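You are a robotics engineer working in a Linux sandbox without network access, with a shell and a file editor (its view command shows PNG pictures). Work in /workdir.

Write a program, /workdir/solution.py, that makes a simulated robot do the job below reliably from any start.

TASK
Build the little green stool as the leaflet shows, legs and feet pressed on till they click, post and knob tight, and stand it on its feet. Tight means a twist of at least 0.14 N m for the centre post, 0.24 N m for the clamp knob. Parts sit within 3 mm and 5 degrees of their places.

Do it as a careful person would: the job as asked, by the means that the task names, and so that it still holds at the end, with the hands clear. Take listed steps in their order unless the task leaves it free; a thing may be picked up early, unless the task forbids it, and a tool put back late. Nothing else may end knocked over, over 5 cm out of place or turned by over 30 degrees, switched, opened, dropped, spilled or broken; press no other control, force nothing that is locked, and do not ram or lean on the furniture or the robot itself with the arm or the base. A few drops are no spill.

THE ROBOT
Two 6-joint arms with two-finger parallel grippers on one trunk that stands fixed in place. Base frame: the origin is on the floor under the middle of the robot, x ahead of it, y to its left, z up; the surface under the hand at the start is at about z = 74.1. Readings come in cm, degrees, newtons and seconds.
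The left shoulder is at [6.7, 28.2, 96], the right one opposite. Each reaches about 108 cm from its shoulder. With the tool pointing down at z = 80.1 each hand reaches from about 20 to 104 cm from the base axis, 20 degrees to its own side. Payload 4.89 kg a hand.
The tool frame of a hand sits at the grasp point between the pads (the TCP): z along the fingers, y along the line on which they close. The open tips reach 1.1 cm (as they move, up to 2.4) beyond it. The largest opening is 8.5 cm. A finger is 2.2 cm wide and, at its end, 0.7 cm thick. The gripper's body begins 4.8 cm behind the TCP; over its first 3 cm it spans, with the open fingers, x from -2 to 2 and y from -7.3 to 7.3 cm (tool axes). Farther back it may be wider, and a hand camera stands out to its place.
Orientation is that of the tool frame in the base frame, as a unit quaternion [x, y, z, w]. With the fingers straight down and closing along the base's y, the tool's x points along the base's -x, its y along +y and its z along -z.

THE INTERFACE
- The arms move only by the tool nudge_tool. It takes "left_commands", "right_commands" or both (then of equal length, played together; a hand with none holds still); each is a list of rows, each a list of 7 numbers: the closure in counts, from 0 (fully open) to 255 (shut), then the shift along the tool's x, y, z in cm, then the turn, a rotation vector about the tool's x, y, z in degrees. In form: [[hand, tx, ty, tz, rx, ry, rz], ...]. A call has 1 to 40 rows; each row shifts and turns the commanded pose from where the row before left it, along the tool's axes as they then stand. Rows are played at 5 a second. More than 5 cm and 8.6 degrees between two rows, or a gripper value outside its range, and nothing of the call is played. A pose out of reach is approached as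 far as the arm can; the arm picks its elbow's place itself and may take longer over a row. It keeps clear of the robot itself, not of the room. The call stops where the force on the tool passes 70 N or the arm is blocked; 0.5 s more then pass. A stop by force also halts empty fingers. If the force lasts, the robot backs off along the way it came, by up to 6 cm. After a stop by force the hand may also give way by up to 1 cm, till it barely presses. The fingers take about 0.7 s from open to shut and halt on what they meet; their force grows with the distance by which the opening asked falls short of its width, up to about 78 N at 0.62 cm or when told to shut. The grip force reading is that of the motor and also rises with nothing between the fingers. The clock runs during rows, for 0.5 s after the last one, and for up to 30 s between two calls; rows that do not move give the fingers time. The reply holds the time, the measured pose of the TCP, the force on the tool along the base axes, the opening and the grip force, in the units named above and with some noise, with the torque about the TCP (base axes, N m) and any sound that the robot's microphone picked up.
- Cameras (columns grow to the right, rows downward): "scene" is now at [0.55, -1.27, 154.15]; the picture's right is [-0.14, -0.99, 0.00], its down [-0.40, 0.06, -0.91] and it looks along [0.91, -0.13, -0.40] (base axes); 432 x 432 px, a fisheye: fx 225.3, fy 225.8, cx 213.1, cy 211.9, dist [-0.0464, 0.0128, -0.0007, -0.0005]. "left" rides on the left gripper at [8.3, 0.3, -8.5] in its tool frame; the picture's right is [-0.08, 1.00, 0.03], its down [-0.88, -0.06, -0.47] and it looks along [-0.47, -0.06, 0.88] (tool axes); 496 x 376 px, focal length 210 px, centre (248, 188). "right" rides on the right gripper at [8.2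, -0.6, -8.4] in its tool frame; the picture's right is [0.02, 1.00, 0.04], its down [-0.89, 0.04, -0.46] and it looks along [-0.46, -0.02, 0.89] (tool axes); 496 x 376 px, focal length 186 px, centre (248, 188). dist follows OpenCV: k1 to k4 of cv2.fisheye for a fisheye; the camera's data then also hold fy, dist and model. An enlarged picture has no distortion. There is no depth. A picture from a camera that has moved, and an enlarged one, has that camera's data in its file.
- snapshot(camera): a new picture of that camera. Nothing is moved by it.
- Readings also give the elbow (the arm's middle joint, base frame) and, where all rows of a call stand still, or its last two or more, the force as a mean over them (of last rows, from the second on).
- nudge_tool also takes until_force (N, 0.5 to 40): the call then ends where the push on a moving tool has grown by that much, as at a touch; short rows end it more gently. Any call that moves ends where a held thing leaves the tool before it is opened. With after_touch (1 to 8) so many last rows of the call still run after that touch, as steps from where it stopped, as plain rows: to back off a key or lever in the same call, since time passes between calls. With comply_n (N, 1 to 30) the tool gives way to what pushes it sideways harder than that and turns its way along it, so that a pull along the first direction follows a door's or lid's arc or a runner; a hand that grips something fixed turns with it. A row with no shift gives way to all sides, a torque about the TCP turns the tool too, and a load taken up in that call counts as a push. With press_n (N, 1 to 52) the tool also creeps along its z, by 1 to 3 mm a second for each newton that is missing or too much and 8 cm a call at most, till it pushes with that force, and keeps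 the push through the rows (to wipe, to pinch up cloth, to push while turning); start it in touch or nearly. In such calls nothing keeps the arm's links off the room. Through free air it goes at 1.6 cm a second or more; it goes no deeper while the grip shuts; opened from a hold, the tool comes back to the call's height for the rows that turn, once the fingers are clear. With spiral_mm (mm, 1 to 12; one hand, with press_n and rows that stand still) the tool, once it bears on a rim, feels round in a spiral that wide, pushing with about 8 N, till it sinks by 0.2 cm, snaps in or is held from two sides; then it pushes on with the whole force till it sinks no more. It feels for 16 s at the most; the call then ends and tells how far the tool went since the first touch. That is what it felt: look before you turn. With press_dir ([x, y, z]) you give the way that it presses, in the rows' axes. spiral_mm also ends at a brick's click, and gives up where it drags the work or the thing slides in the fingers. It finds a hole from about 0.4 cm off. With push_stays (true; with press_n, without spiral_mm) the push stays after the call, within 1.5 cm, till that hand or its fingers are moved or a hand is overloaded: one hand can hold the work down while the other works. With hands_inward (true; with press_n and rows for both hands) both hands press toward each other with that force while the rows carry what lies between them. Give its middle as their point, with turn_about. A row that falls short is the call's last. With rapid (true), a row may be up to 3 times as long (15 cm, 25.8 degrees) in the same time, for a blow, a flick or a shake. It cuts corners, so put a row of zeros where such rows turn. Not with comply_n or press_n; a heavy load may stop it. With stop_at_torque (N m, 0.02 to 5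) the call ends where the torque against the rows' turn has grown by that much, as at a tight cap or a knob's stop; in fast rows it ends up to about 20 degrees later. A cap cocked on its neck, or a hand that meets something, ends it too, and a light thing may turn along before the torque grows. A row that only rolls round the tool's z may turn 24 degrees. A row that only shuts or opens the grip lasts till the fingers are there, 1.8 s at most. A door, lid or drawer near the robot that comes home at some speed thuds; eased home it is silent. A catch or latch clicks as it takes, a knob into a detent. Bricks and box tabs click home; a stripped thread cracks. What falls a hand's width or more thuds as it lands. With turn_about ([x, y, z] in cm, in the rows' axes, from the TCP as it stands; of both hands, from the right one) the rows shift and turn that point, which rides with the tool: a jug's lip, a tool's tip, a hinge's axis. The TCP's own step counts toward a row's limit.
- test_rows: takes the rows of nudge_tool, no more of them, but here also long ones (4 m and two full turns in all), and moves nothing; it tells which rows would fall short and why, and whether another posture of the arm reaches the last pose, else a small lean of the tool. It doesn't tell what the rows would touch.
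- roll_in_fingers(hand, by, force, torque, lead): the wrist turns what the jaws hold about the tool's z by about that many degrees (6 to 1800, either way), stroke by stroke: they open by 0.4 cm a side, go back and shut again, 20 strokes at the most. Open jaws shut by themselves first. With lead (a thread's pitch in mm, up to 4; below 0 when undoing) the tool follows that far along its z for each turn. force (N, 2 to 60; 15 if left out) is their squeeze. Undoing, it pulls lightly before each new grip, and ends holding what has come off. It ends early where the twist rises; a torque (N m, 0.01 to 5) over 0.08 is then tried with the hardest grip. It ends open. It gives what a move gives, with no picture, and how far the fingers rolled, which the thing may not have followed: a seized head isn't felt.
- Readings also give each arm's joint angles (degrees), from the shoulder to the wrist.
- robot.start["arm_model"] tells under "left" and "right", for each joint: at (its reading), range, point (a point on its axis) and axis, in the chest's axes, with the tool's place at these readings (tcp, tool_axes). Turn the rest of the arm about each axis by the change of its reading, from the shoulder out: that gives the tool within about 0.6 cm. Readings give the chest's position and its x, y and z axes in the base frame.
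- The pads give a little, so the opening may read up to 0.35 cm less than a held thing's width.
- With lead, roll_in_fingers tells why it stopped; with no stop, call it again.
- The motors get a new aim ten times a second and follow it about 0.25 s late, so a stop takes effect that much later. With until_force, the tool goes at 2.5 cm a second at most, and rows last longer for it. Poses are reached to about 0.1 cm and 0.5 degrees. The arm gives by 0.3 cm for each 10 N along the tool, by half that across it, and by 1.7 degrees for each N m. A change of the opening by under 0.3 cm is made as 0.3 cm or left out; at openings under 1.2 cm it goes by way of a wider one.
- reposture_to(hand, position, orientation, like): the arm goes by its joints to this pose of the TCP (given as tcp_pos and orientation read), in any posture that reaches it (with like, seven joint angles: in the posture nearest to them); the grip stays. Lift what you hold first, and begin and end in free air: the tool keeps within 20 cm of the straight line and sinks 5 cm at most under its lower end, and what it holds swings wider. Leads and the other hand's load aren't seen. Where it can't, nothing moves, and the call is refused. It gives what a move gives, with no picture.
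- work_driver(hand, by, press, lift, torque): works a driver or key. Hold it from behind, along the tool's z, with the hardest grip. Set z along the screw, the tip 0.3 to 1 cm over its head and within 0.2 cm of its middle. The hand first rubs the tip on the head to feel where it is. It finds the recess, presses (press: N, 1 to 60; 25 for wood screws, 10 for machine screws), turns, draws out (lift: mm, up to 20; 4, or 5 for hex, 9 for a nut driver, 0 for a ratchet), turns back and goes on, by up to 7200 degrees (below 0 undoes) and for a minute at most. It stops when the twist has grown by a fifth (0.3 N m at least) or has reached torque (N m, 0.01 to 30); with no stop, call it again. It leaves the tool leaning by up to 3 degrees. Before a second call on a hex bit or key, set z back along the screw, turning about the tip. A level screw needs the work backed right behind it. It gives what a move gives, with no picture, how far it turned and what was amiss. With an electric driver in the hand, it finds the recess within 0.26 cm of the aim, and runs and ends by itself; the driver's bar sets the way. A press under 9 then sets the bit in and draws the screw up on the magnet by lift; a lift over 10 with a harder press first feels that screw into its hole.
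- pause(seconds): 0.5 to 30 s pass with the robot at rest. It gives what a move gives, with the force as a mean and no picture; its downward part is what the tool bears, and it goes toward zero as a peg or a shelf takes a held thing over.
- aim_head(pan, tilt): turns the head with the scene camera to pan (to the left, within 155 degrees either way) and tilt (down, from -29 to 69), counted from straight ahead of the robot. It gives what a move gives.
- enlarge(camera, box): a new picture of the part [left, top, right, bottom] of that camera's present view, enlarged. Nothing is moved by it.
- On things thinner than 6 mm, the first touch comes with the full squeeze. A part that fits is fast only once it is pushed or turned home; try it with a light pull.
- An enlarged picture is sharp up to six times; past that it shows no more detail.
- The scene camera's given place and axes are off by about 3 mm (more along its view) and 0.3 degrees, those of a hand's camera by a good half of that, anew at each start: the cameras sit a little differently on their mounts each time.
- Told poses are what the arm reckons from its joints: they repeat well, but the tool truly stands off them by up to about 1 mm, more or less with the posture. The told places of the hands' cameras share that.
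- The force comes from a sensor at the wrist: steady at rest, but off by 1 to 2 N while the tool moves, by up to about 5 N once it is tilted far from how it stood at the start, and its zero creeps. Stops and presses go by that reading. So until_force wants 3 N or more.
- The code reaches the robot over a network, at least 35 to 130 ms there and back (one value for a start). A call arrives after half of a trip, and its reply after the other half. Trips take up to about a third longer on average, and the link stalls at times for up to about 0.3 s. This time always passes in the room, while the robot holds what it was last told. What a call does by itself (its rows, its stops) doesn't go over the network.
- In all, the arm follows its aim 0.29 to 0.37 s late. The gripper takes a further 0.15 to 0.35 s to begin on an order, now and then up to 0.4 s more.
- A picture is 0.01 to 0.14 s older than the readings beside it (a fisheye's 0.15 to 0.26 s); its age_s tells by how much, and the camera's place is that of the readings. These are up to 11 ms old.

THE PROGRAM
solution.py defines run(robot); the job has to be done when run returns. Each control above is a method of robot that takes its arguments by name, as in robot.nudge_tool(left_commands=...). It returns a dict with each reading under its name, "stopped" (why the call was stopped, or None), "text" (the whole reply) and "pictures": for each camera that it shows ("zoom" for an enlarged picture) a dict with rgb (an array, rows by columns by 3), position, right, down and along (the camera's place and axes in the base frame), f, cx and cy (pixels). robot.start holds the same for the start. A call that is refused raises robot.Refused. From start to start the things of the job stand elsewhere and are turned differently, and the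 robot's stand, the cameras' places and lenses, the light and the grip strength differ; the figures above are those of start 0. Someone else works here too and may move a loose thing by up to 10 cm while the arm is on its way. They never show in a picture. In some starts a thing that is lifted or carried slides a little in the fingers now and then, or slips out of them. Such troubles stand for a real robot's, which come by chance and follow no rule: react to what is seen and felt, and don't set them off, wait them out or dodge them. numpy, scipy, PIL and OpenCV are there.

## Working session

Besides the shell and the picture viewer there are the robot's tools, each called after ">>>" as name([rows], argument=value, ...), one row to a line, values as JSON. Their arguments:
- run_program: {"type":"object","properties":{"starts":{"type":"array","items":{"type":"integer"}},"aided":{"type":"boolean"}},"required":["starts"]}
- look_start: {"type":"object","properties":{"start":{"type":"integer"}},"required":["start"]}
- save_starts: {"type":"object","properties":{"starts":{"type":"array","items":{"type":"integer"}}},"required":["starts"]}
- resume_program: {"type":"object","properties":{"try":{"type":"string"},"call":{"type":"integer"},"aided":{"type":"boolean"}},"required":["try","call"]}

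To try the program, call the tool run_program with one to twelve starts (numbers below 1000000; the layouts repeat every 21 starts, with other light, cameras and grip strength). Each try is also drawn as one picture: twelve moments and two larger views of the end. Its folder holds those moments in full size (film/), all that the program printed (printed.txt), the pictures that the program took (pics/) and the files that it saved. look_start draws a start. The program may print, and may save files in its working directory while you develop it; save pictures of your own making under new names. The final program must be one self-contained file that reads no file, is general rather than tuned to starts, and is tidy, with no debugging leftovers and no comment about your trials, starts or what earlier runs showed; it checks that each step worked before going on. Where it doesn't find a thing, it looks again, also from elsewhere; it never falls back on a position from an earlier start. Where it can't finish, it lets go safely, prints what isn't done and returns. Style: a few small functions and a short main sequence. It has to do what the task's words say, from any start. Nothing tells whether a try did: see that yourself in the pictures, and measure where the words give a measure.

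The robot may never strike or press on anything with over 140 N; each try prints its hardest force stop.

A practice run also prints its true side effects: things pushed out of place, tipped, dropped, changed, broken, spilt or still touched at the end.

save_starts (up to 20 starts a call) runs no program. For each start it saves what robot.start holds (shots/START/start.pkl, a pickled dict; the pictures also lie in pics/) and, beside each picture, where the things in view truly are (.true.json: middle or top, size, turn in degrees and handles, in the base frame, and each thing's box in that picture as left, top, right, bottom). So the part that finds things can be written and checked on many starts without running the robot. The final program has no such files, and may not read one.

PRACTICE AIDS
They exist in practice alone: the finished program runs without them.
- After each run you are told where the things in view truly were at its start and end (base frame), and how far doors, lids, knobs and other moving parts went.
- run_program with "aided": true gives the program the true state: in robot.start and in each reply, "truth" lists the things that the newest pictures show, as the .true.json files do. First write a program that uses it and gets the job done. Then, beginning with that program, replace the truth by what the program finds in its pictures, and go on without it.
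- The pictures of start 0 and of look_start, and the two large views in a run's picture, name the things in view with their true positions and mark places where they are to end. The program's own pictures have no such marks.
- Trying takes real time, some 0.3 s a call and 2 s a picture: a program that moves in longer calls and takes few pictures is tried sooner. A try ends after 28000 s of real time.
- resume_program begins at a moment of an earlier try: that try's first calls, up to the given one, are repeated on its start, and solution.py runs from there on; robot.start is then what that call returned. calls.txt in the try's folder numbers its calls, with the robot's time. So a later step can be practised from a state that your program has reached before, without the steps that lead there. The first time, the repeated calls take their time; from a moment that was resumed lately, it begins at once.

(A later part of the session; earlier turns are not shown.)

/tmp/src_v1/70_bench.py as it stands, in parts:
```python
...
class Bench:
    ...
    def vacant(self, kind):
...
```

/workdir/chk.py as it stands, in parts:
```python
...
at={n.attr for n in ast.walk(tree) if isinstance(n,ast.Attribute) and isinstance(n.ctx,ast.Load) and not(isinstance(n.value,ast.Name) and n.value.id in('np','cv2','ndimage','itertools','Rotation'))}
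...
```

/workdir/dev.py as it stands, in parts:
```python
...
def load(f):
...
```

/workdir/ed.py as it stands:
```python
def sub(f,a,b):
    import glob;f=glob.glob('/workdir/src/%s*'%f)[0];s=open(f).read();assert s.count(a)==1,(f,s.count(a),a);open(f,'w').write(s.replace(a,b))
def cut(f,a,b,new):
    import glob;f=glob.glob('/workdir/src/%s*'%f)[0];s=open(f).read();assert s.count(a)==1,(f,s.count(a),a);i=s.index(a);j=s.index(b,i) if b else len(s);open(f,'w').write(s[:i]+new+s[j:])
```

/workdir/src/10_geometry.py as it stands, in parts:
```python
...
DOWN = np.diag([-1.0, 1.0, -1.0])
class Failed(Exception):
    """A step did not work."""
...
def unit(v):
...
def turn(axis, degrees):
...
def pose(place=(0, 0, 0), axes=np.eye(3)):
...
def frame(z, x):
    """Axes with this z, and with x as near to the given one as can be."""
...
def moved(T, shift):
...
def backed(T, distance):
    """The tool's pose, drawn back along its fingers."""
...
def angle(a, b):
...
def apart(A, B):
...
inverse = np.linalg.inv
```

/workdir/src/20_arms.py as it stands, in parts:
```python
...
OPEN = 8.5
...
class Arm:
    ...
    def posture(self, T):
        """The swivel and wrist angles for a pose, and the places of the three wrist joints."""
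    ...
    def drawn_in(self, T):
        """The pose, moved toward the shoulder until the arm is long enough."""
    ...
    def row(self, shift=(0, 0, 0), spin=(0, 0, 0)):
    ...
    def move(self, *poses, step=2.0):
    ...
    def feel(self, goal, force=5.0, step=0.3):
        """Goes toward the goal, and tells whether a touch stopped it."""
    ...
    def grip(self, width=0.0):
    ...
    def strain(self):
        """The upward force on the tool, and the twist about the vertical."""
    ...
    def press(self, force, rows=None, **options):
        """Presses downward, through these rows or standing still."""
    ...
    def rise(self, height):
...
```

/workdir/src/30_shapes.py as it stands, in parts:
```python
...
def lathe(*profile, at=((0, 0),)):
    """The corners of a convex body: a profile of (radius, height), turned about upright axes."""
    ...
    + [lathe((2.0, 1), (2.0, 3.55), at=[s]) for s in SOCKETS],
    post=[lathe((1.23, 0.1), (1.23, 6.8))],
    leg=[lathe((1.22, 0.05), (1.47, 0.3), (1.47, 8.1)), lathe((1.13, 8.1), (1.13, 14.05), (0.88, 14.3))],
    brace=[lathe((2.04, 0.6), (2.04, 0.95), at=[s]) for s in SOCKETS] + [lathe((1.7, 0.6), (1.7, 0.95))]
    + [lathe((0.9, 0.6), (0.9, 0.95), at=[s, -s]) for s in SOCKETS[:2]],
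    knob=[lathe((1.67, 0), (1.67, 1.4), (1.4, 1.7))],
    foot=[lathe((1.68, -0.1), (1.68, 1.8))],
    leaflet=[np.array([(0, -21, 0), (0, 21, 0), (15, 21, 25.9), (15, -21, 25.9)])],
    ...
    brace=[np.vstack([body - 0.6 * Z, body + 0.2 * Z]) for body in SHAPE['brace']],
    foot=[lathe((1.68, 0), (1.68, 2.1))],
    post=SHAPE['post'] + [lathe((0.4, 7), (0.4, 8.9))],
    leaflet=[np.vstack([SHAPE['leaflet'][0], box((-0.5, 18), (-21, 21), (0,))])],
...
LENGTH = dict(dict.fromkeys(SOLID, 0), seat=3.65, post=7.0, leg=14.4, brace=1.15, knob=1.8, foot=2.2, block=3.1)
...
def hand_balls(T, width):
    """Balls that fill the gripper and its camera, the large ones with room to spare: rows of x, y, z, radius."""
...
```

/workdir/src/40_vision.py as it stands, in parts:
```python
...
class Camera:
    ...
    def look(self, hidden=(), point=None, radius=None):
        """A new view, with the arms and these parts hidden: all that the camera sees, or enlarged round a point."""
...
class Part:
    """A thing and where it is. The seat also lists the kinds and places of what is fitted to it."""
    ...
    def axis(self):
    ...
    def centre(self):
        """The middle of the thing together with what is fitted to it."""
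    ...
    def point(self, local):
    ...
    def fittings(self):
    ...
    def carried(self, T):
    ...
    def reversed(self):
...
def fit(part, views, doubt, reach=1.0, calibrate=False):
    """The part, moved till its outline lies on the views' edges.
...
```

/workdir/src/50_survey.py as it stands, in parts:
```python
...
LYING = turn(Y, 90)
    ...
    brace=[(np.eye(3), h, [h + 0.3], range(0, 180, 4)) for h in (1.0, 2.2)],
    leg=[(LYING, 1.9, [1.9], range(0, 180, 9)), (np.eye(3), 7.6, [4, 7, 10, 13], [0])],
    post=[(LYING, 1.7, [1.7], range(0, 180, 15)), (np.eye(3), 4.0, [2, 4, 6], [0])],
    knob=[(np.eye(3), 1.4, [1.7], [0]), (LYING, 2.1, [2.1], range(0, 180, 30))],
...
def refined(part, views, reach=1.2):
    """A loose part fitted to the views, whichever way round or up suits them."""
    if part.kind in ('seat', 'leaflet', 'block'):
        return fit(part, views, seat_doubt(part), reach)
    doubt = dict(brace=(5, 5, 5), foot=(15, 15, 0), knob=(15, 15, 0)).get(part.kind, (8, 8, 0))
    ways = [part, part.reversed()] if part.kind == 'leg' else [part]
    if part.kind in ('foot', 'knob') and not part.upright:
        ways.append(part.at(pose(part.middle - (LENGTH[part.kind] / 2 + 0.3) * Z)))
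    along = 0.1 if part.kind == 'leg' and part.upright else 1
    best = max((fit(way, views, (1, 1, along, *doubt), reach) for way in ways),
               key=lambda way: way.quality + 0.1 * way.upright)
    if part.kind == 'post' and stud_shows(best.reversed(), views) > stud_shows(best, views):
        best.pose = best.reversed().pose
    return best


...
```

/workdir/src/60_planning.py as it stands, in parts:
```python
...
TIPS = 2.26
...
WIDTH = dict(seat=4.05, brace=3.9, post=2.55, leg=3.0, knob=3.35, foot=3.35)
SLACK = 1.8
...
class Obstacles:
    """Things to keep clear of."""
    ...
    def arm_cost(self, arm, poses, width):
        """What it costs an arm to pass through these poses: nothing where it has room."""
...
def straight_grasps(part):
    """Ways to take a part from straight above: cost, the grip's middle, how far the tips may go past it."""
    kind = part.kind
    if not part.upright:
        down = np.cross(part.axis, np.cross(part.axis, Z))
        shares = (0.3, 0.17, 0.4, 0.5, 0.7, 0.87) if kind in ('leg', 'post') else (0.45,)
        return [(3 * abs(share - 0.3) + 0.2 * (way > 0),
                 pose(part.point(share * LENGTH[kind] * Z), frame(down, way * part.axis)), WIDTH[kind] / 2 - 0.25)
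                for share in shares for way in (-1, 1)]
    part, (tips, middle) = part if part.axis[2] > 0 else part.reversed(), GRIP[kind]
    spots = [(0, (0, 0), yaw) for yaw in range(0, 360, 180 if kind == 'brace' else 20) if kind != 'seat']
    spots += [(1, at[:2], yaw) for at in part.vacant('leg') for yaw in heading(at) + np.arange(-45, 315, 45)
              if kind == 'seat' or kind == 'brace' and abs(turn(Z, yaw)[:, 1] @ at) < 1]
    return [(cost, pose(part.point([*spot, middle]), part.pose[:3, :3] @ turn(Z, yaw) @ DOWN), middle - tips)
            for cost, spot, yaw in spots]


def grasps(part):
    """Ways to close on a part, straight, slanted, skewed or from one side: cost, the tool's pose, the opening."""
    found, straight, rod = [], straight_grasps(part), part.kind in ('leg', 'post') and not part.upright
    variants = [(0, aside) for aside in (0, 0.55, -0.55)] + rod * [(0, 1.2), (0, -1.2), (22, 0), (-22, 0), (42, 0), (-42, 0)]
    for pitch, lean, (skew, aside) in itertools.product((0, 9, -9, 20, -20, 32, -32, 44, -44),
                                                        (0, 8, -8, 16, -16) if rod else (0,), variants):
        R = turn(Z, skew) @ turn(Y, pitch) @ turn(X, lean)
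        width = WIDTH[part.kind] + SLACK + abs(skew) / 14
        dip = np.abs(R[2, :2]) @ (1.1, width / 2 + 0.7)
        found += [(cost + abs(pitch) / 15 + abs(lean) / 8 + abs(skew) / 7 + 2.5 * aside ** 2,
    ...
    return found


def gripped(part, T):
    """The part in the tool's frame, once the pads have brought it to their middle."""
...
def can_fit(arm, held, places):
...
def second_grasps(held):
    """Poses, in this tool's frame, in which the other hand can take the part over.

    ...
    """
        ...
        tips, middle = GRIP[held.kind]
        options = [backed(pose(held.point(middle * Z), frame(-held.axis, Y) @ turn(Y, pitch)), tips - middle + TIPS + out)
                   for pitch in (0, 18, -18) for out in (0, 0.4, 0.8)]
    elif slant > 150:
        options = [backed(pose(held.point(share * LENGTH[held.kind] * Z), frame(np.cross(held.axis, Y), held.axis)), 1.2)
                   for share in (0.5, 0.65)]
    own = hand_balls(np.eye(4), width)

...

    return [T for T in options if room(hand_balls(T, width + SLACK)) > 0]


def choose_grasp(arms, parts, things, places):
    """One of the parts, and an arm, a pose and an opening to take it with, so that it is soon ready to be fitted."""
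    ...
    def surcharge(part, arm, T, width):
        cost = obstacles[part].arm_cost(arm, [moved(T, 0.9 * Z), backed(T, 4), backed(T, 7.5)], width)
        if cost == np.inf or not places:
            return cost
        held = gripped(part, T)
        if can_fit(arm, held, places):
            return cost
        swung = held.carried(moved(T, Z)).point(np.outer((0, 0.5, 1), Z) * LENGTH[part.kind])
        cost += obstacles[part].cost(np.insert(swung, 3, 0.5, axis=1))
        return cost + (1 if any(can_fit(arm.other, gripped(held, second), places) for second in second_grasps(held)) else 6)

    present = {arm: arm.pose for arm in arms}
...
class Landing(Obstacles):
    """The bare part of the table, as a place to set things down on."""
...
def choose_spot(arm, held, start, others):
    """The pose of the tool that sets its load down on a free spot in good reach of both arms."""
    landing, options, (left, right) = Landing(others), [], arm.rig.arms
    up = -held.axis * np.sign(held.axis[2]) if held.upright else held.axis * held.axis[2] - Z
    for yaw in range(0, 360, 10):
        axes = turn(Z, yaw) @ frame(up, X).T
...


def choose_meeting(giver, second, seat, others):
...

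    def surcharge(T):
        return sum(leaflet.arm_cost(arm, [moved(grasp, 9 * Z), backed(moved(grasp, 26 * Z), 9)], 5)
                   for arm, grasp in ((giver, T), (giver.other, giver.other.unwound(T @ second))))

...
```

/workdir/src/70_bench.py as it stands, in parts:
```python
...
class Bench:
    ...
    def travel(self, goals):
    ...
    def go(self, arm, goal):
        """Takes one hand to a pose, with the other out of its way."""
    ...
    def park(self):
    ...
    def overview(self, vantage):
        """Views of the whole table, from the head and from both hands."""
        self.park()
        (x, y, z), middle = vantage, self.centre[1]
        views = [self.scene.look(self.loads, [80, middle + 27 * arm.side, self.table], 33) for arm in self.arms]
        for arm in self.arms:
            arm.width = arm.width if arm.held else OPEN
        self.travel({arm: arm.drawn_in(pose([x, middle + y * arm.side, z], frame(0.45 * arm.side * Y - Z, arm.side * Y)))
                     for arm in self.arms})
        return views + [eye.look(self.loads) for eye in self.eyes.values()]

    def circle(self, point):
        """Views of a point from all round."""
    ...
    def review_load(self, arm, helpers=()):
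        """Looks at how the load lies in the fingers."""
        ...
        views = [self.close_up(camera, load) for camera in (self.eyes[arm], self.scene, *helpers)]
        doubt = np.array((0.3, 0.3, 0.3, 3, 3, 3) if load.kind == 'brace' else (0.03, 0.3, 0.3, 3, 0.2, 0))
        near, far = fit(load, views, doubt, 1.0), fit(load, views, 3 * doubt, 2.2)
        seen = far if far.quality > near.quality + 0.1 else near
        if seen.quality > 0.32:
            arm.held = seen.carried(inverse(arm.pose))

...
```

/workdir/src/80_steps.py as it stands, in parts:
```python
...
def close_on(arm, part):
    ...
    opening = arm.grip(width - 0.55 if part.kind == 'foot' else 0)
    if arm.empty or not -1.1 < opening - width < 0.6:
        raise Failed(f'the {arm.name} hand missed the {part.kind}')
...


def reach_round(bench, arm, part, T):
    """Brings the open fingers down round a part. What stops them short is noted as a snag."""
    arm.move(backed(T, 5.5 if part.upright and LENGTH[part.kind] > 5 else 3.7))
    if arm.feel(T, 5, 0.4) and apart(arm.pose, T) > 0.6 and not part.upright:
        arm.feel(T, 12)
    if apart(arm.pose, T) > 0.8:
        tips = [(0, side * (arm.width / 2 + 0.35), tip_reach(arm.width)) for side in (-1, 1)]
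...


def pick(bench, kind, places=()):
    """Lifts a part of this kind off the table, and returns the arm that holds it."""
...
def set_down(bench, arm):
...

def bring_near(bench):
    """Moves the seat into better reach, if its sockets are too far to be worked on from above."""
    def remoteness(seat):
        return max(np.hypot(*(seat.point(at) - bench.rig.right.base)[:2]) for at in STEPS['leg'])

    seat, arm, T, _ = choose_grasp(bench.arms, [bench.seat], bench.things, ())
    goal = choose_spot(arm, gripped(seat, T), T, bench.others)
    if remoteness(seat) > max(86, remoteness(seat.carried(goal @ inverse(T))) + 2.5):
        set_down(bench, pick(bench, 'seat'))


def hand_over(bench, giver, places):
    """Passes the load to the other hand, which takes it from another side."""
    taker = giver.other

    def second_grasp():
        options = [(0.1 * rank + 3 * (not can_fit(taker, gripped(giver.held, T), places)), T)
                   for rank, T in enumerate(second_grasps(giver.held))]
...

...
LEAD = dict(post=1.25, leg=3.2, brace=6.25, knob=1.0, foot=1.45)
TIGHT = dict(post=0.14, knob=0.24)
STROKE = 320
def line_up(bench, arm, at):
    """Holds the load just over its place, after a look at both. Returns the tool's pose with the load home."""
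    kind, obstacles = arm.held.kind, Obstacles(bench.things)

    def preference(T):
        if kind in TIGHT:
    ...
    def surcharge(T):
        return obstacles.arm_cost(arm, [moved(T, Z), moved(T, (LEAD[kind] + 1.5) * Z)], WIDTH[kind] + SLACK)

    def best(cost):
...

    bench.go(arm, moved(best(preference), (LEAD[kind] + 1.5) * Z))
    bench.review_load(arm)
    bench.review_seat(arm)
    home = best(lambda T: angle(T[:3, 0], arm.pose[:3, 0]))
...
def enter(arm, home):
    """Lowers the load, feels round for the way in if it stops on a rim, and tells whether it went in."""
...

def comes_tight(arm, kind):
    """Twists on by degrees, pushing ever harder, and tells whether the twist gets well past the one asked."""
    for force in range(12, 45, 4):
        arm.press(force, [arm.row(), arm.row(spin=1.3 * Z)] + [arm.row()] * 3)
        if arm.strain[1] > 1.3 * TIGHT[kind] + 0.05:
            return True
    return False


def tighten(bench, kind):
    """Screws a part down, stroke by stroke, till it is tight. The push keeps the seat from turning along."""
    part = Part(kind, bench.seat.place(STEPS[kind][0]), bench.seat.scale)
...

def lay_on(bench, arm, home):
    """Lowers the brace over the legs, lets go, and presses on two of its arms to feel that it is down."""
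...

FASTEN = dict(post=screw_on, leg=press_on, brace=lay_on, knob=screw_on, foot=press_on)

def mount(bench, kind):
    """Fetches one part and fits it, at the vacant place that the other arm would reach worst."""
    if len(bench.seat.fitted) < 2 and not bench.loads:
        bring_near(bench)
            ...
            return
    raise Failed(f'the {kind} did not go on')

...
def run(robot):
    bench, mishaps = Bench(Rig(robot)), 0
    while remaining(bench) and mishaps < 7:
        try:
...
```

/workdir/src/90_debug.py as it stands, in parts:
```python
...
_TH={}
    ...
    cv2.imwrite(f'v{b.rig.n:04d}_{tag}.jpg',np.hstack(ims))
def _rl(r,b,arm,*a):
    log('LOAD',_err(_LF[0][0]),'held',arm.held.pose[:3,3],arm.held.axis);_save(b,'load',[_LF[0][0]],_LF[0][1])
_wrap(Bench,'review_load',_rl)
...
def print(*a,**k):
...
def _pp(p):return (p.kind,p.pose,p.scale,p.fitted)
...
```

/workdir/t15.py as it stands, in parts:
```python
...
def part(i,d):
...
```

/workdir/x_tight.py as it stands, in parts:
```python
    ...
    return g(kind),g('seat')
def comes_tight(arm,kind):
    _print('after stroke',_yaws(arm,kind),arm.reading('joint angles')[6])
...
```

```bash
cd /workdir && cp -r src /tmp/src_v2 && python - <<'E'
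from ed import *
sub('30',"post=[lathe((1.23, 0.1), (1.23, 6.8))]","post=[lathe((1.27, 0), (1.27, 6.9))]")
sub('30',"leg=[lathe((1.22, 0.05), (1.47, 0.3), (1.47, 8.1)), lathe((1.13, 8.1), (1.13, 14.05), (0.88, 14.3))]",
 "leg=[lathe((1.22, 0.05), (1.5, 0.3), (1.5, 8.1)), lathe((1.15, 8.1), (1.15, 13.92), (0.87, 14.25))]")
sub('30',"knob=[lathe((1.67, 0), (1.67, 1.4), (1.4, 1.7))]","knob=[lathe((1.67, -0.1), (1.67, 1.38), (1.36, 1.7))]")
sub('30',"foot=[lathe((1.68, -0.1), (1.68, 1.8))]","foot=[lathe((1.68, 0), (1.68, 1.8), (1.34, 2.18))]")
sub('30',"    foot=[lathe((1.68, 0), (1.68, 2.1))],\n","")
sub('50',"    leg=[(LYING, 1.9, [1.9], range(0, 180, 9)), (np.eye(3), 7.6, [4, 7, 10, 13], [0])],\n",
 "    leg=[(LYING, 1.9, [1.9], range(0, 180, 9))] + [(np.eye(3), h, [h - 3, h, h + 3, h + 5.5], [0]) for h in (7.6, 10.3)],\n")
sub('50',"ways.append(part.at(pose(part.middle - (LENGTH[part.kind] / 2 + 0.3) * Z)))","ways += [part.reversed(), part.at(pose(part.middle - (LENGTH[part.kind] / 2 + 0.3) * Z))]")
sub('60',"if kind in ('leg', 'post') else (0.45,)","if kind in ('leg', 'post') else (0.6,)")
sub('60','''    return [(cost, pose(part.point([*spot, middle]), part.pose[:3, :3] @ turn(Z, yaw) @ DOWN), middle - tips)
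            for cost, spot, yaw in spots]
''','''    found = [(cost, pose(part.point([*spot, middle]), part.pose[:3, :3] @ turn(Z, yaw) @ DOWN), middle - tips)
             for cost, spot, yaw in spots]
    stack = [fitting for fitting in part.fittings() if fitting.kind in ('post', 'brace', 'knob')]
    return found + (straight_grasps(stack[-1]) if stack and stack[-1].kind != 'brace' else [])
''')
sub('60','''    variants = [(0, aside) for aside in (0, 0.55, -0.55)] + rod * [(0, 1.2), (0, -1.2), (22, 0), (-22, 0), (42, 0), (-42, 0)]
''','''    variants = [(0, 0), (0, 0.55), (0, -0.55)] + rod * [(0, 1.2), (0, -1.2), (22, 0), (-22, 0), (42, 0), (-42, 0)]
''')
sub('60','''        options = [backed(pose(held.point(middle * Z), frame(-held.axis, Y) @ turn(Y, pitch)), tips - middle + TIPS + out)
                   for pitch in (0, 18, -18) for out in (0, 0.4, 0.8)]
''','''        options = [backed(pose(held.point(middle * Z), frame(-held.axis, Y) @ turn(Y, pitch)), end - middle + TIPS)
                   for pitch in (0, 18, -18) for end in np.linspace(tips, LENGTH[held.kind], 6)[:3]]
''')
sub('60',"own = hand_balls(np.eye(4), width)","own = hand_balls(np.eye(4), 2.0 if held.kind in ('leg', 'post') else width)")
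sub('60',"width + SLACK)) > 0]","width + SLACK)) > 0.25]")
sub('60','''        if cost == np.inf or not places:
            return cost
''','''        if cost == np.inf or not places:
            return cost
        closing = [hand_balls(moved(T, 0.9 * Z), opening) for opening in np.arange(WIDTH[part.kind], width, 0.5)]
        cost = max(cost, obstacles[part].cost(np.vstack(closing)))
''')
sub('60','''        return cost + (1 if any(can_fit(arm.other, gripped(held, second), places) for second in second_grasps(held)) else 6)
''','''        if any(can_fit(arm.other, gripped(held, second), places) for second in second_grasps(held)):
            return cost + 1
        return cost + 6 + angle(held.axis, -Z) / 6 * (part.kind in ('foot', 'knob'))
''')
sub('60','''    """The pose of the tool that sets its load down on a free spot in good reach of both arms."""
    landing, options, (left, right) = Landing(others), [], arm.rig.arms
    up = -held.axis * np.sign(held.axis[2]) if held.upright else held.axis * held.axis[2] - Z
''','''    """The pose of the tool that sets its load down, as near to upright as can be, in good reach of both arms."""
    landing, options, (left, right) = Landing(others), [], arm.rig.arms
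    up = held.axis * held.axis[2] - Z if 52 < angle(held.axis, -Z) < 142 else -held.axis * np.sign(held.axis[2])
''')
cut('70','''        self.park()
        (x, y, z), middle''','''        return views + [eye''','''        (x, y, z), middle = vantage, self.centre[1]
        posts = {arm: arm.drawn_in(pose([x, middle + y * arm.side, z], frame(0.45 * arm.side * Y - Z, arm.side * Y)))
                 for arm in self.arms}
        self.travel({arm: posts[arm] if arm.held else arm.rest for arm in self.arms})
        views = [self.scene.look(self.loads, [80, middle + 27 * arm.side, self.table], 33) for arm in self.arms]
        for arm in self.arms:
            arm.width = arm.width if arm.held else OPEN
        self.travel(posts)
''')
s=open('src/70_bench.py').read().replace('posts','lookouts').replace("        lookouts = {arm: arm.drawn_in(pose([x, middle + y * arm.side, z], frame(0.45 * arm.side * Y - Z, arm.side * Y)))\n                 for","        lookouts = {arm: arm.drawn_in(pose([x, middle + y * arm.side, z], frame(0.45 * arm.side * Y - Z, arm.side * Y)))\n                    for");open('src/70_bench.py','w').write(s)
cut('70',"        doubt = np.array((0.3, 0.3, 0.3, 3, 3, 3)","        if seen.quality > 0.32","""        tilt = 0.3 if load.kind in ('foot', 'knob') else 1
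        doubt = np.array((0.2, 0.2, 0.2, 2, 2, 2) if load.kind == 'brace' else (0.02, 0.12, 0.15, tilt, 0.1, 0))
        near, far = fit(load, views, doubt, 0.8), fit(load, views, 7 * doubt, 2.2)
        seen = far if far.quality > near.quality + 0.06 else near
""")
sub('80',"not -1.1 < opening - width < 0.6","not 0.55 * width < opening < width + 0.27")
sub('80','''    """Brings the open fingers down round a part. What stops them short is noted as a snag."""
    arm.move(backed(T, 5.5 if part.upright and LENGTH[part.kind] > 5 else 3.7))
    if arm.feel(T, 5, 0.4) and apart(arm.pose, T) > 0.6 and not part.upright:
        arm.feel(T, 12)
''','''    """Brings the open fingers down round a part, nudging it to their middle if they stop short.

    What still stops them is noted as a snag.
    """
    arm.move(backed(T, 5.5 if part.upright and LENGTH[part.kind] > 5 else 3.7))
    if arm.feel(T, 5, 0.4) and 0.6 < apart(arm.pose, T) < 2.6:
        arm.rise(0.2)
        for width in (WIDTH[part.kind] + 0.3, arm.width):
            arm.grip(width)
        arm.feel(T, 9)
''')
cut('80','def bring_near','def hand_over','''def bring_near(bench):
    """Moves the seat nearer, if it is too far to be worked on from above and there is a better spot."""
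    def remoteness(seat):
        return max(np.hypot(*(seat.point(at) - bench.rig.right.base)[:2]) for at in seat.vacant('foot'))

    def gain():
        with contextlib.suppress(Failed):
            seat, arm, T, _ = choose_grasp(bench.arms, [bench.seat], bench.things, ())
            goal = choose_spot(arm, gripped(seat, T), T, bench.others)
            return remoteness(seat) - remoteness(seat.carried(goal @ inverse(T)))
        return 0

    if remoteness(bench.seat) > 86 and gain() > 2.5:
        set_down(bench, pick(bench, 'seat'))


''')
cut('80','''    def preference(T):''','''    def surcharge(T):
        return obstacles.arm_cost(arm, [moved(T, Z), moved(T, (LEAD''','''    def in_view(T):
        across = T[:2, 0]
        return abs(across @ unit(T[:2, 3])) + across @ (T[:3, 3] - bench.seat.middle)[:2] / 20

    def wound_up(T):
        return abs(arm.posture(T)[0][3] - arm.side * STROKE / 2) / 30

''')
sub('80','''    bench.go(arm, moved(best(preference), (LEAD[kind] + 1.5) * Z))
    bench.review_load(arm)
''','''    bench.go(arm, moved(best(in_view), hover))
    bench.review_load(arm)
    if kind in TIGHT:
        bench.go(arm, moved(best(wound_up), hover))
''')
sub('80',"moved(T, (LEAD[kind] + 1.5) * Z)]","moved(T, hover)]")
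sub('80',"    kind, obstacles = arm.held.kind, Obstacles(bench.things)\n","    kind, obstacles = arm.held.kind, Obstacles(bench.things)\n    hover = (LEAD[kind] + 1.5) * Z\n")
cut('80','def comes_tight','def tighten','''def comes_tight(arm, kind):
    """Twists on by degrees, pushing ever harder, and tells whether the twist gets well past the one asked."""
    twist = 0.0
    for force in np.linspace(10, 24, 18):
        if twist < 1.8 * TIGHT[kind]:
            arm.press(force, [arm.row(), arm.row(spin=1.3 * Z)] + [arm.row()] * 3)
            twist = max(twist, arm.strain[1])
    return twist > 1.25 * TIGHT[kind]


''')
cut('80','def lay_on','FASTEN =','''def lay_on(_, arm, home):
    """Lowers the brace over the legs, and tells whether it is down on the post."""
    return enter(arm, home) and apart(arm.pose, home) < 0.7


''')
sub('80',"    if len(bench.seat.fitted) < 2 and not bench.loads:","    if not bench.loads:")
sub('80','''    raise Failed(f'the {kind} did not go on')''','''    if kind in ('foot', 'knob'):  # Their two ends look alike: one that won't go on is upside down.
        arm.held = arm.held.reversed()
    raise Failed(f'the {kind} did not go on')''')
sub('80',"mishaps < 7","mishaps < 9")
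sub('90',"def _rl(r,b,arm,*a):\n","""def _dump(b,tag,p,views,**k):
    import pickle
    pickle.dump(dict(part=_pp(p),truth=_TH.get('l'),views=[(cv2.imencode('.png',v.rgb.astype('u1'))[1],cv2.imencode('.png',v.clear.astype('u1'))[1],v.told,v.focal,v.centre,v.camera.error) for v in views],**k),open(f'd{b.rig.n:04d}_{tag}.pkl','wb'))
def _rl(r,b,arm,*a):
""")
E
python - <<'E'
import re
s=open('/workdir/src/90_debug.py').read()
i=s.index('def _dump');j=s.index('def _rl')
open('/workdir/src/90_debug.py','w').write(s[:i]+s[j:])
E
sh b.sh; python chk.py; cat vt.py | head -40; grep -h -A1 "^HOME" runs/020*/log.txt | grep -B1 "L29\|R29" | cut -c1-90 | tr '\n' ' ' | sed 's/--/\n/g'
python - <<'E'
import glob
exec(''.join(open(f).read() for f in sorted(glob.glob('/workdir/src/[1-8]*.py'))))
for k in ('leg','post','foot','knob'):
    p=Part(k,pose((80,0,75),LYING),1.0)
    for c,M,d in straight_grasps(p):
        out=[]
        for pitch in (0,20,-20,32,-32):
            T=M@pose(axes=turn(Y,pitch))@pose([0,0,(d-1.1*abs(np.sin(np.radians(pitch))))/np.cos(np.radians(pitch))-TIPS]);h=gripped(p,T)
            out.append((round(angle(h.axis,-Z)),len(second_grasps(h))))
        print(k,round(M[0,3]-80,1),out)
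E
```

```text
unused globals {'run'}
foreign attrs ['Refused', 'SPOTS', 'T', 'add', 'any', 'append', 'argmax', 'as_matrix', 'as_rotvec', 'astype', 'b64decode', 'contextmanager', 'copy', 'count', 'dump', 'equations', 'extend', 'fromkeys', 'get', 'inv', 'items', 'join', 'max', 'mean', 'min', 'norm', 'pop', 'reshape', 'round', 'setdefault', 'shape', 'solve', 'split', 'splitlines', 'start', 'startswith', 'sum', 'suppress', 'time', 'tolist', 'update', 'upper', 'values']
unused attrs {'run'}
import glob,json,sys,time
exec(''.join(open(f).read() for f in sorted(glob.glob('src/[1-8]*.py'))))
from ds import RUNS,truth,tablez,load,tile
np.set_printoptions(precision=2,suppress=True,linewidth=220)
NAMES={'stool leg':'leg','centre post':'post','clamp knob':'knob','rubber foot':'foot','cross brace':'brace','stool seat':'seat'}
class Cam:
    def __init__(s,r,name):
        s.name=name;s.arm=name!='scene';s.error=np.zeros(6);s.doubt=np.array([.3,.3,.5,.3,.3,.3])*(.55 if s.arm else 1)
        if s.arm:
            import re
            l=[x for x in open(r+'/log.txt') if x.startswith('  #7 ')][0];p=eval(re.search(name[0].upper()+r'\d+ (\[.*?\])',l)[1]);sd=1 if name=='left' else -1
            s.mount=inverse(pose(p,frame([0,sd*np.sin(.42),-np.cos(.42)],sd*Y)))@camera_pose(load(r+'/pics/'+('008_left' if sd>0 else '009_right')))
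    def view(s,f,w=8.5):
        v=View(load(f),s)
        if s.arm:v.hide([placed(v.told@inverse(s.mount),b) for b in fingers(w)])
        return v
def dataset(r):
    C={n:Cam(r,n) for n in('scene','left','right')};P=[f for f in sorted(glob.glob(r+'/pics/*.png')) if '/000_' not in f][1:]
    sv=[C['scene'].view(P[0]),C['scene'].view(P[1]),C['left'].view(P[3]),C['right'].view(P[4])]
    cal=[C['right' if 'right' in f else 'left'].view(f) for f in P[5:10]]
    idx=json.load(open(r+'/index.json'))[5:] if glob.glob(r+'/index.json') else []
    th=truth(r);seat=[t for t in th if t['name']=='stool seat'][0]
    close=[([t for t in th if t['centre']==c][0],[C['left' if c[1]>seat['centre'][1] else 'right'].view(f,5.2) for f in P[10+2*i:12+2*i]]) for i,(n,c,_) in enumerate(idx)]
    return C,sv,cal,close,th,seat
def draw(v,parts,mask=True):
    im=np.clip(v.rgb[:,:,::-1]*1.3,0,255).astype('u1').copy()
    if mask:cv2.drawContours(im,cv2.findContours((v.clear<.5).astype('u1'),cv2.RETR_LIST,1)[0],-1,(255,255,0),1)
    for p in parts:
        for u in v.project(v.outline(p.bodies(),v.clear)[0]):cv2.circle(im,tuple(np.int32(u*8+4)),4,(255,0,255),-1,shift=3)
    return im
HOME [ 77.15 -15.06  85.4 ]   #391 t702 {'until_force': 5} L29 [77.06, -15.15, 85.54] F[-0.2, -0.2, 0.7] Mz0.0 op3.31/ 
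 HOME [77.78 -8.28 85.87]   #314 t583 {'until_force': 5} R29 [77.87, -8.19, 86.16] F[1.5, -0.5, -0.3] Mz-0.03 op3.92 leg 4.3 [(90, 9), (70, 9), (110, 9), (58, 3), (122, 9)]
leg 4.3 [(90, 9), (110, 9), (70, 0), (122, 9), (58, 0)]
leg 2.4 [(90, 9), (70, 9), (110, 9), (58, 9), (122, 9)]
leg 2.4 [(90, 9), (110, 9), (70, 0), (122, 9), (58, 0)]
leg 5.8 [(90, 9), (70, 9), (110, 9), (58, 0), (122, 9)]
leg 5.8 [(90, 9), (110, 9), (70, 0), (122, 9), (58, 0)]
leg 7.2 [(90, 9), (70, 9), (110, 9), (58, 0), (122, 9)]
leg 7.2 [(90, 9), (110, 9), (70, 0), (122, 9), (58, 0)]
leg 10.1 [(90, 3), (70, 0), (110, 6), (58, 0), (122, 9)]
leg 10.1 [(90, 3), (110, 6), (70, 0), (122, 9), (58, 0)]
leg 12.5 [(90, 0), (70, 0), (110, 0), (58, 0), (122, 0)]
leg 12.5 [(90, 0), (110, 0), (70, 0), (122, 0), (58, 0)]
post 2.1 [(90, 9), (70, 6), (110, 9), (58, 0), (122, 9)]
post 2.1 [(90, 9), (110, 9), (70, 0), (122, 9), (58, 0)]
post 1.2 [(90, 9), (70, 9), (110, 9), (58, 0), (122, 9)]
post 1.2 [(90, 9), (110, 9), (70, 0), (122, 9), (58, 0)]
post 2.8 [(90, 9), (70, 3), (110, 9), (58, 0), (122, 9)]
post 2.8 [(90, 9), (110, 9), (70, 0), (122, 9), (58, 0)]
post 3.5 [(90, 6), (70, 0), (110, 9), (58, 0), (122, 9)]
post 3.5 [(90, 6), (110, 9), (70, 0), (122, 9), (58, 0)]
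post 4.9 [(90, 0), (70, 0), (110, 1), (58, 0), (122, 6)]
post 4.9 [(90, 0), (110, 1), (70, 0), (122, 6), (58, 0)]
post 6.1 [(90, 0), (70, 0), (110, 0), (58, 0), (122, 0)]
post 6.1 [(90, 0), (110, 0), (70, 0), (122, 0), (58, 0)]
foot 1.3 [(90, 3), (70, 2), (110, 9), (58, 0), (122, 9)]
foot 1.3 [(90, 2), (110, 9), (70, 0), (122, 9), (58, 0)]
knob 1.1 [(90, 3), (70, 2), (110, 9), (58, 0), (122, 9)]
knob 1.1 [(90, 3), (110, 9), (70, 0), (122, 9), (58, 0)]
```

```bash
cd /workdir && python - <<'E'
from ed import *
sub('80',"apart(arm.pose, home) < 0.7","arm.pose[2, 3] < home[2, 3] + 0.7")
sub('60','''        if any(can_fit(arm.other, gripped(held, second), places) for second in second_grasps(held)):
            return cost + 1
''','''        seconds = second_grasps(held)
        if any(can_fit(arm.other, gripped(held, second), places) for second in seconds):
            return cost + 0.7 + 3 / len(seconds)
''')
E
(timeout 560 python t6.py > /tmp/t6.txt 2>&1; tail -22 /tmp/t6.txt | cut -c1-170)
```

```text
26 [18. -6.] |bra e0.2 q0.75 |leg e0.3 q0.74 |pos e0.2 q0.77 |kno e0.2 q0.74 |foo e0.4 q0.75 5s
27 [23.  0.] |bra e0.2 q0.74 |leg e0.6 q0.55 |pos e0.2 q0.65 |kno e0.2 q0.56 |foo e0.3 q0.67 5s
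28 [15.  5.] |bra e0.2 q0.76 |leg e0.2 q0.78 |pos e0.1 q0.73 |kno e0.1 q0.66 |foo e0.2 q0.47 5s
29 [24.  3.] |bra e0.2 q0.78 |leg e0.6 q0.65 |pos e0.3 q0.82 |kno e0.1 q0.74 |foo e0.3 q0.70 5s
30 [17.  2.] |bra e0.6 q0.74 |leg e0.7 q0.76 |pos e0.4 q0.68 |kno e0.4 q0.68 |foo e0.5 q0.67 5s
31 [ 18. -10.] |bra e0.3 q0.82 |leg e0.5 q0.84 |pos e0.4 q0.70 |kno e0.3 q0.89 |foo e0.6 q0.33 5s
32 [22. -6.] |bra e0.1 q0.69 |leg e0.5 q0.72 |pos e0.2 q0.66 |kno e0.4 q0.79 |foo e0.3 q0.76 6s
33 [18.  2.] |bra e0.4 q0.65 |leg e1.7 q0.53 |pos e0.1 q0.58 |kno e0.2 q0.79 |foo e0.5 q0.55 5s
34 [18.  4.] |bra e0.3 q0.64 |leg e0.6 q0.63 |pos e0.4 q0.80 |kno e0.2 q0.79 |foo e0.3 q0.71 5s
35 [17.  1.] |bra e0.3 q0.84 |leg e0.3 q0.78 |pos e0.3 q0.85 |kno e0.2 q0.89 |foo e0.4 q0.74 5s
36 [19. -3.] |bra e0.1 q0.75 |leg e0.5 q0.81 |pos e0.2 q0.68 |kno e0.2 q0.79 |foo e0.3 q0.64 5s
37 [18. -2.] |bra e0.2 q0.82 |leg e0.5 q0.89 |pos e0.2 q0.81 |kno e0.4 q0.86 |foo e0.2 q0.81 5s
38 [23. -4.] |bra e0.2 q0.75 |leg e0.6 q0.79 |pos e0.2 q0.95 |kno e0.1 q0.75 |foo e0.2 q0.74 5s
39 [19. -2.] |bra e0.4 q0.74 |leg e1.0 q0.81 |pos e0.3 q0.65 |kno e0.1 q0.86 |foo e0.5 q0.74 5s
40 [22. -3.] |bra e0.1 q0.85 |leg e0.7 q0.50 |pos e0.4 q0.58 |kno e0.2 q0.63 |foo e0.1 q0.95 5s
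41 [18. -4.] |bra e0.2 q0.67 |leg e0.5 q0.70 |pos e0.5 q0.70 |kno e0.3 q0.73 |foo e0.4 q0.46 5s
42 [24.  8.] |bra e0.4 q0.75 |leg e0.5 q0.56 |pos e0.1 q0.68 |kno e0.2 q0.67 |foo e0.3 q0.59 5s
43 [23. -1.] |bra e0.2 q0.64 |leg e0.3 q0.85 |pos e0.2 q0.74 |kno e0.4 q0.62 |foo e0.5 q0.63 4s
45 [20. -0.] |bra e0.3 q0.85 |leg e0.7 q0.73 |pos e0.2 q0.58 |kno e0.2 q0.90 |foo e0.3 q0.82 5s
46 [16.  4.] |bra e0.3 q0.79 |leg e0.6 q0.80 |pos e0.6 q0.76 |kno e0.4 q0.71 |foo e0.2 q0.64 5s
```

```bash
cd /workdir && timeout 570 python t12.py 2>&1 | sed 's/\[[^]]*\]//g' | cut -c1-170
```

```text
26 >87 p:Lh<8!2.9 >87 l:Lh l:Lh l:Lh<9 l:Lh<12 b:R k:R 5s Fl  c0.3 up-0.10 Fl  c0.2 up-1.00 1s
27 >84 p:Lh<11 l:Lh l:Lh<8 l:LSET<44!4.3 l:LSET<44w6.4 b:R k:R 5s Fl  c0.3 up-0.10 Fl  c0.1 up-1.00 0s
28 >84 p:Lh l:L l:Lh l:Lh<8 l:Lh b:RSET k:R 10s Fl  c0.2 up-0.10 Fr  c0.2 up-1.00 0s
29 >91 p:Lh >91 l:L l:Lh l:Lh<8 l:Lh<12 b:R<19 k:R 3s Fl  c0.3 up-0.10 Fl  c0.1 up-1.00 1s
30 >84 p:Lh l:L<12 l:Lh l:Lh<8 l:Lh<8 b:R k:R 7s Fr  c0.1 up-0.10 Fr  c0.2 up-1.00 0s
31 p:Lh l:L<9 l:Lh l:Lh<31 l:Rh b:R k:R 9s Fr  c0.1 up-0.10 Fr  c0.2 up-1.00 0s
32 >85 p:Lh l:Lh<8 l:Lh l:Lh<16 l:Lh<30w7.8 b:R k:L 7s Fl  c0.3 up-0.10 Fr  c0.2 up-1.00 1s
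33 >87 p:Lh >87 l:Lh l:Lh l:L<25 l:Lh<10!2.4 b:R k:L 4s Fl  c0.3 up-0.10 Fl  c0.2 up-1.00 0s
34 >87 p:Lh >87 l:L l:Lh<8 l:Lh<8 l:Lh b:R k:L 7s Fl  c0.3 up-0.10 Fl  c0.2 up-1.00 0s
35 >92 p:Lh >93 l:L l:Lh l:Lh l:Lh<19 b:R k:R 3s Fr  c0.3 up-0.10 Fr  c0.2 up-1.00 0s
36 >82 p:Lh l:Lh l:L<22 l:Lh l:Lh<16 b:R k:R 7s Fr  c0.1 up-0.10 Fr  c0.2 up-1.00 0s
37 >85 p:Lh<11!4.2 l:Lh l:Lh l:Lh<8 l:Lh<16 b:R k:L 6s Fl  c0.3 up-0.10 Fl  c0.1 up-1.00 0s
38 >83 p:Lh l:Lh l:Lh<8 l:Lh<21!1.7 l:Lh<30w6.4 b:R k:R 5s Fr  c0.2 up-0.10 Fr  c0.2 up-1.00 0s
39 >87 p:Lh<8 >87 l:Lh l:Lh<16 l:Lh l:Lh<32w7.8 b:R k:L 5s Fl  c0.3 up-0.10 Fl  c0.1 up-1.00 0s
40 >91 p:Lh >92 l:L l:L<22 l:Lh<16 l:LSET<44w7.8 b:R k:L 5s Fl  c0.3 up-0.10 Fl  c0.2 up-1.00 0s
41 >84 p:Lh l:L l:Lh l:Lh l:Lh b:R<10 k:R 3s Fl  c0.2 up-0.10 Fl  c0.4 up-1.00 0s
42 >84 p:Lh l:L l:Lh l:Lh l:Lh<8 b:R k:L 2s Fl  c0.3 up-0.10 Fl  c0.4 up-1.00 0s
43 >83 p:Lh l:Lh l:Lh l:Lh<8 l:Lh b:R k:R 4s Fl  c0.3 up-0.10 Fr  c0.2 up-1.00 0s
45 >95 p:Lh >85 l:L<12 l:Lh l:Lh!1.9 l:LSET<32w6.4 b:R k:L 8s Fl  c0.3 up-0.10 Fl  c0.1 up-1.00 0s
46 >83 p:Lh l:Lh l:Lh l:Lh l:Lh<9 b:R k:R 5s Fl  c0.2 up-0.10 Fl  c0.2 up-1.00 0s
```

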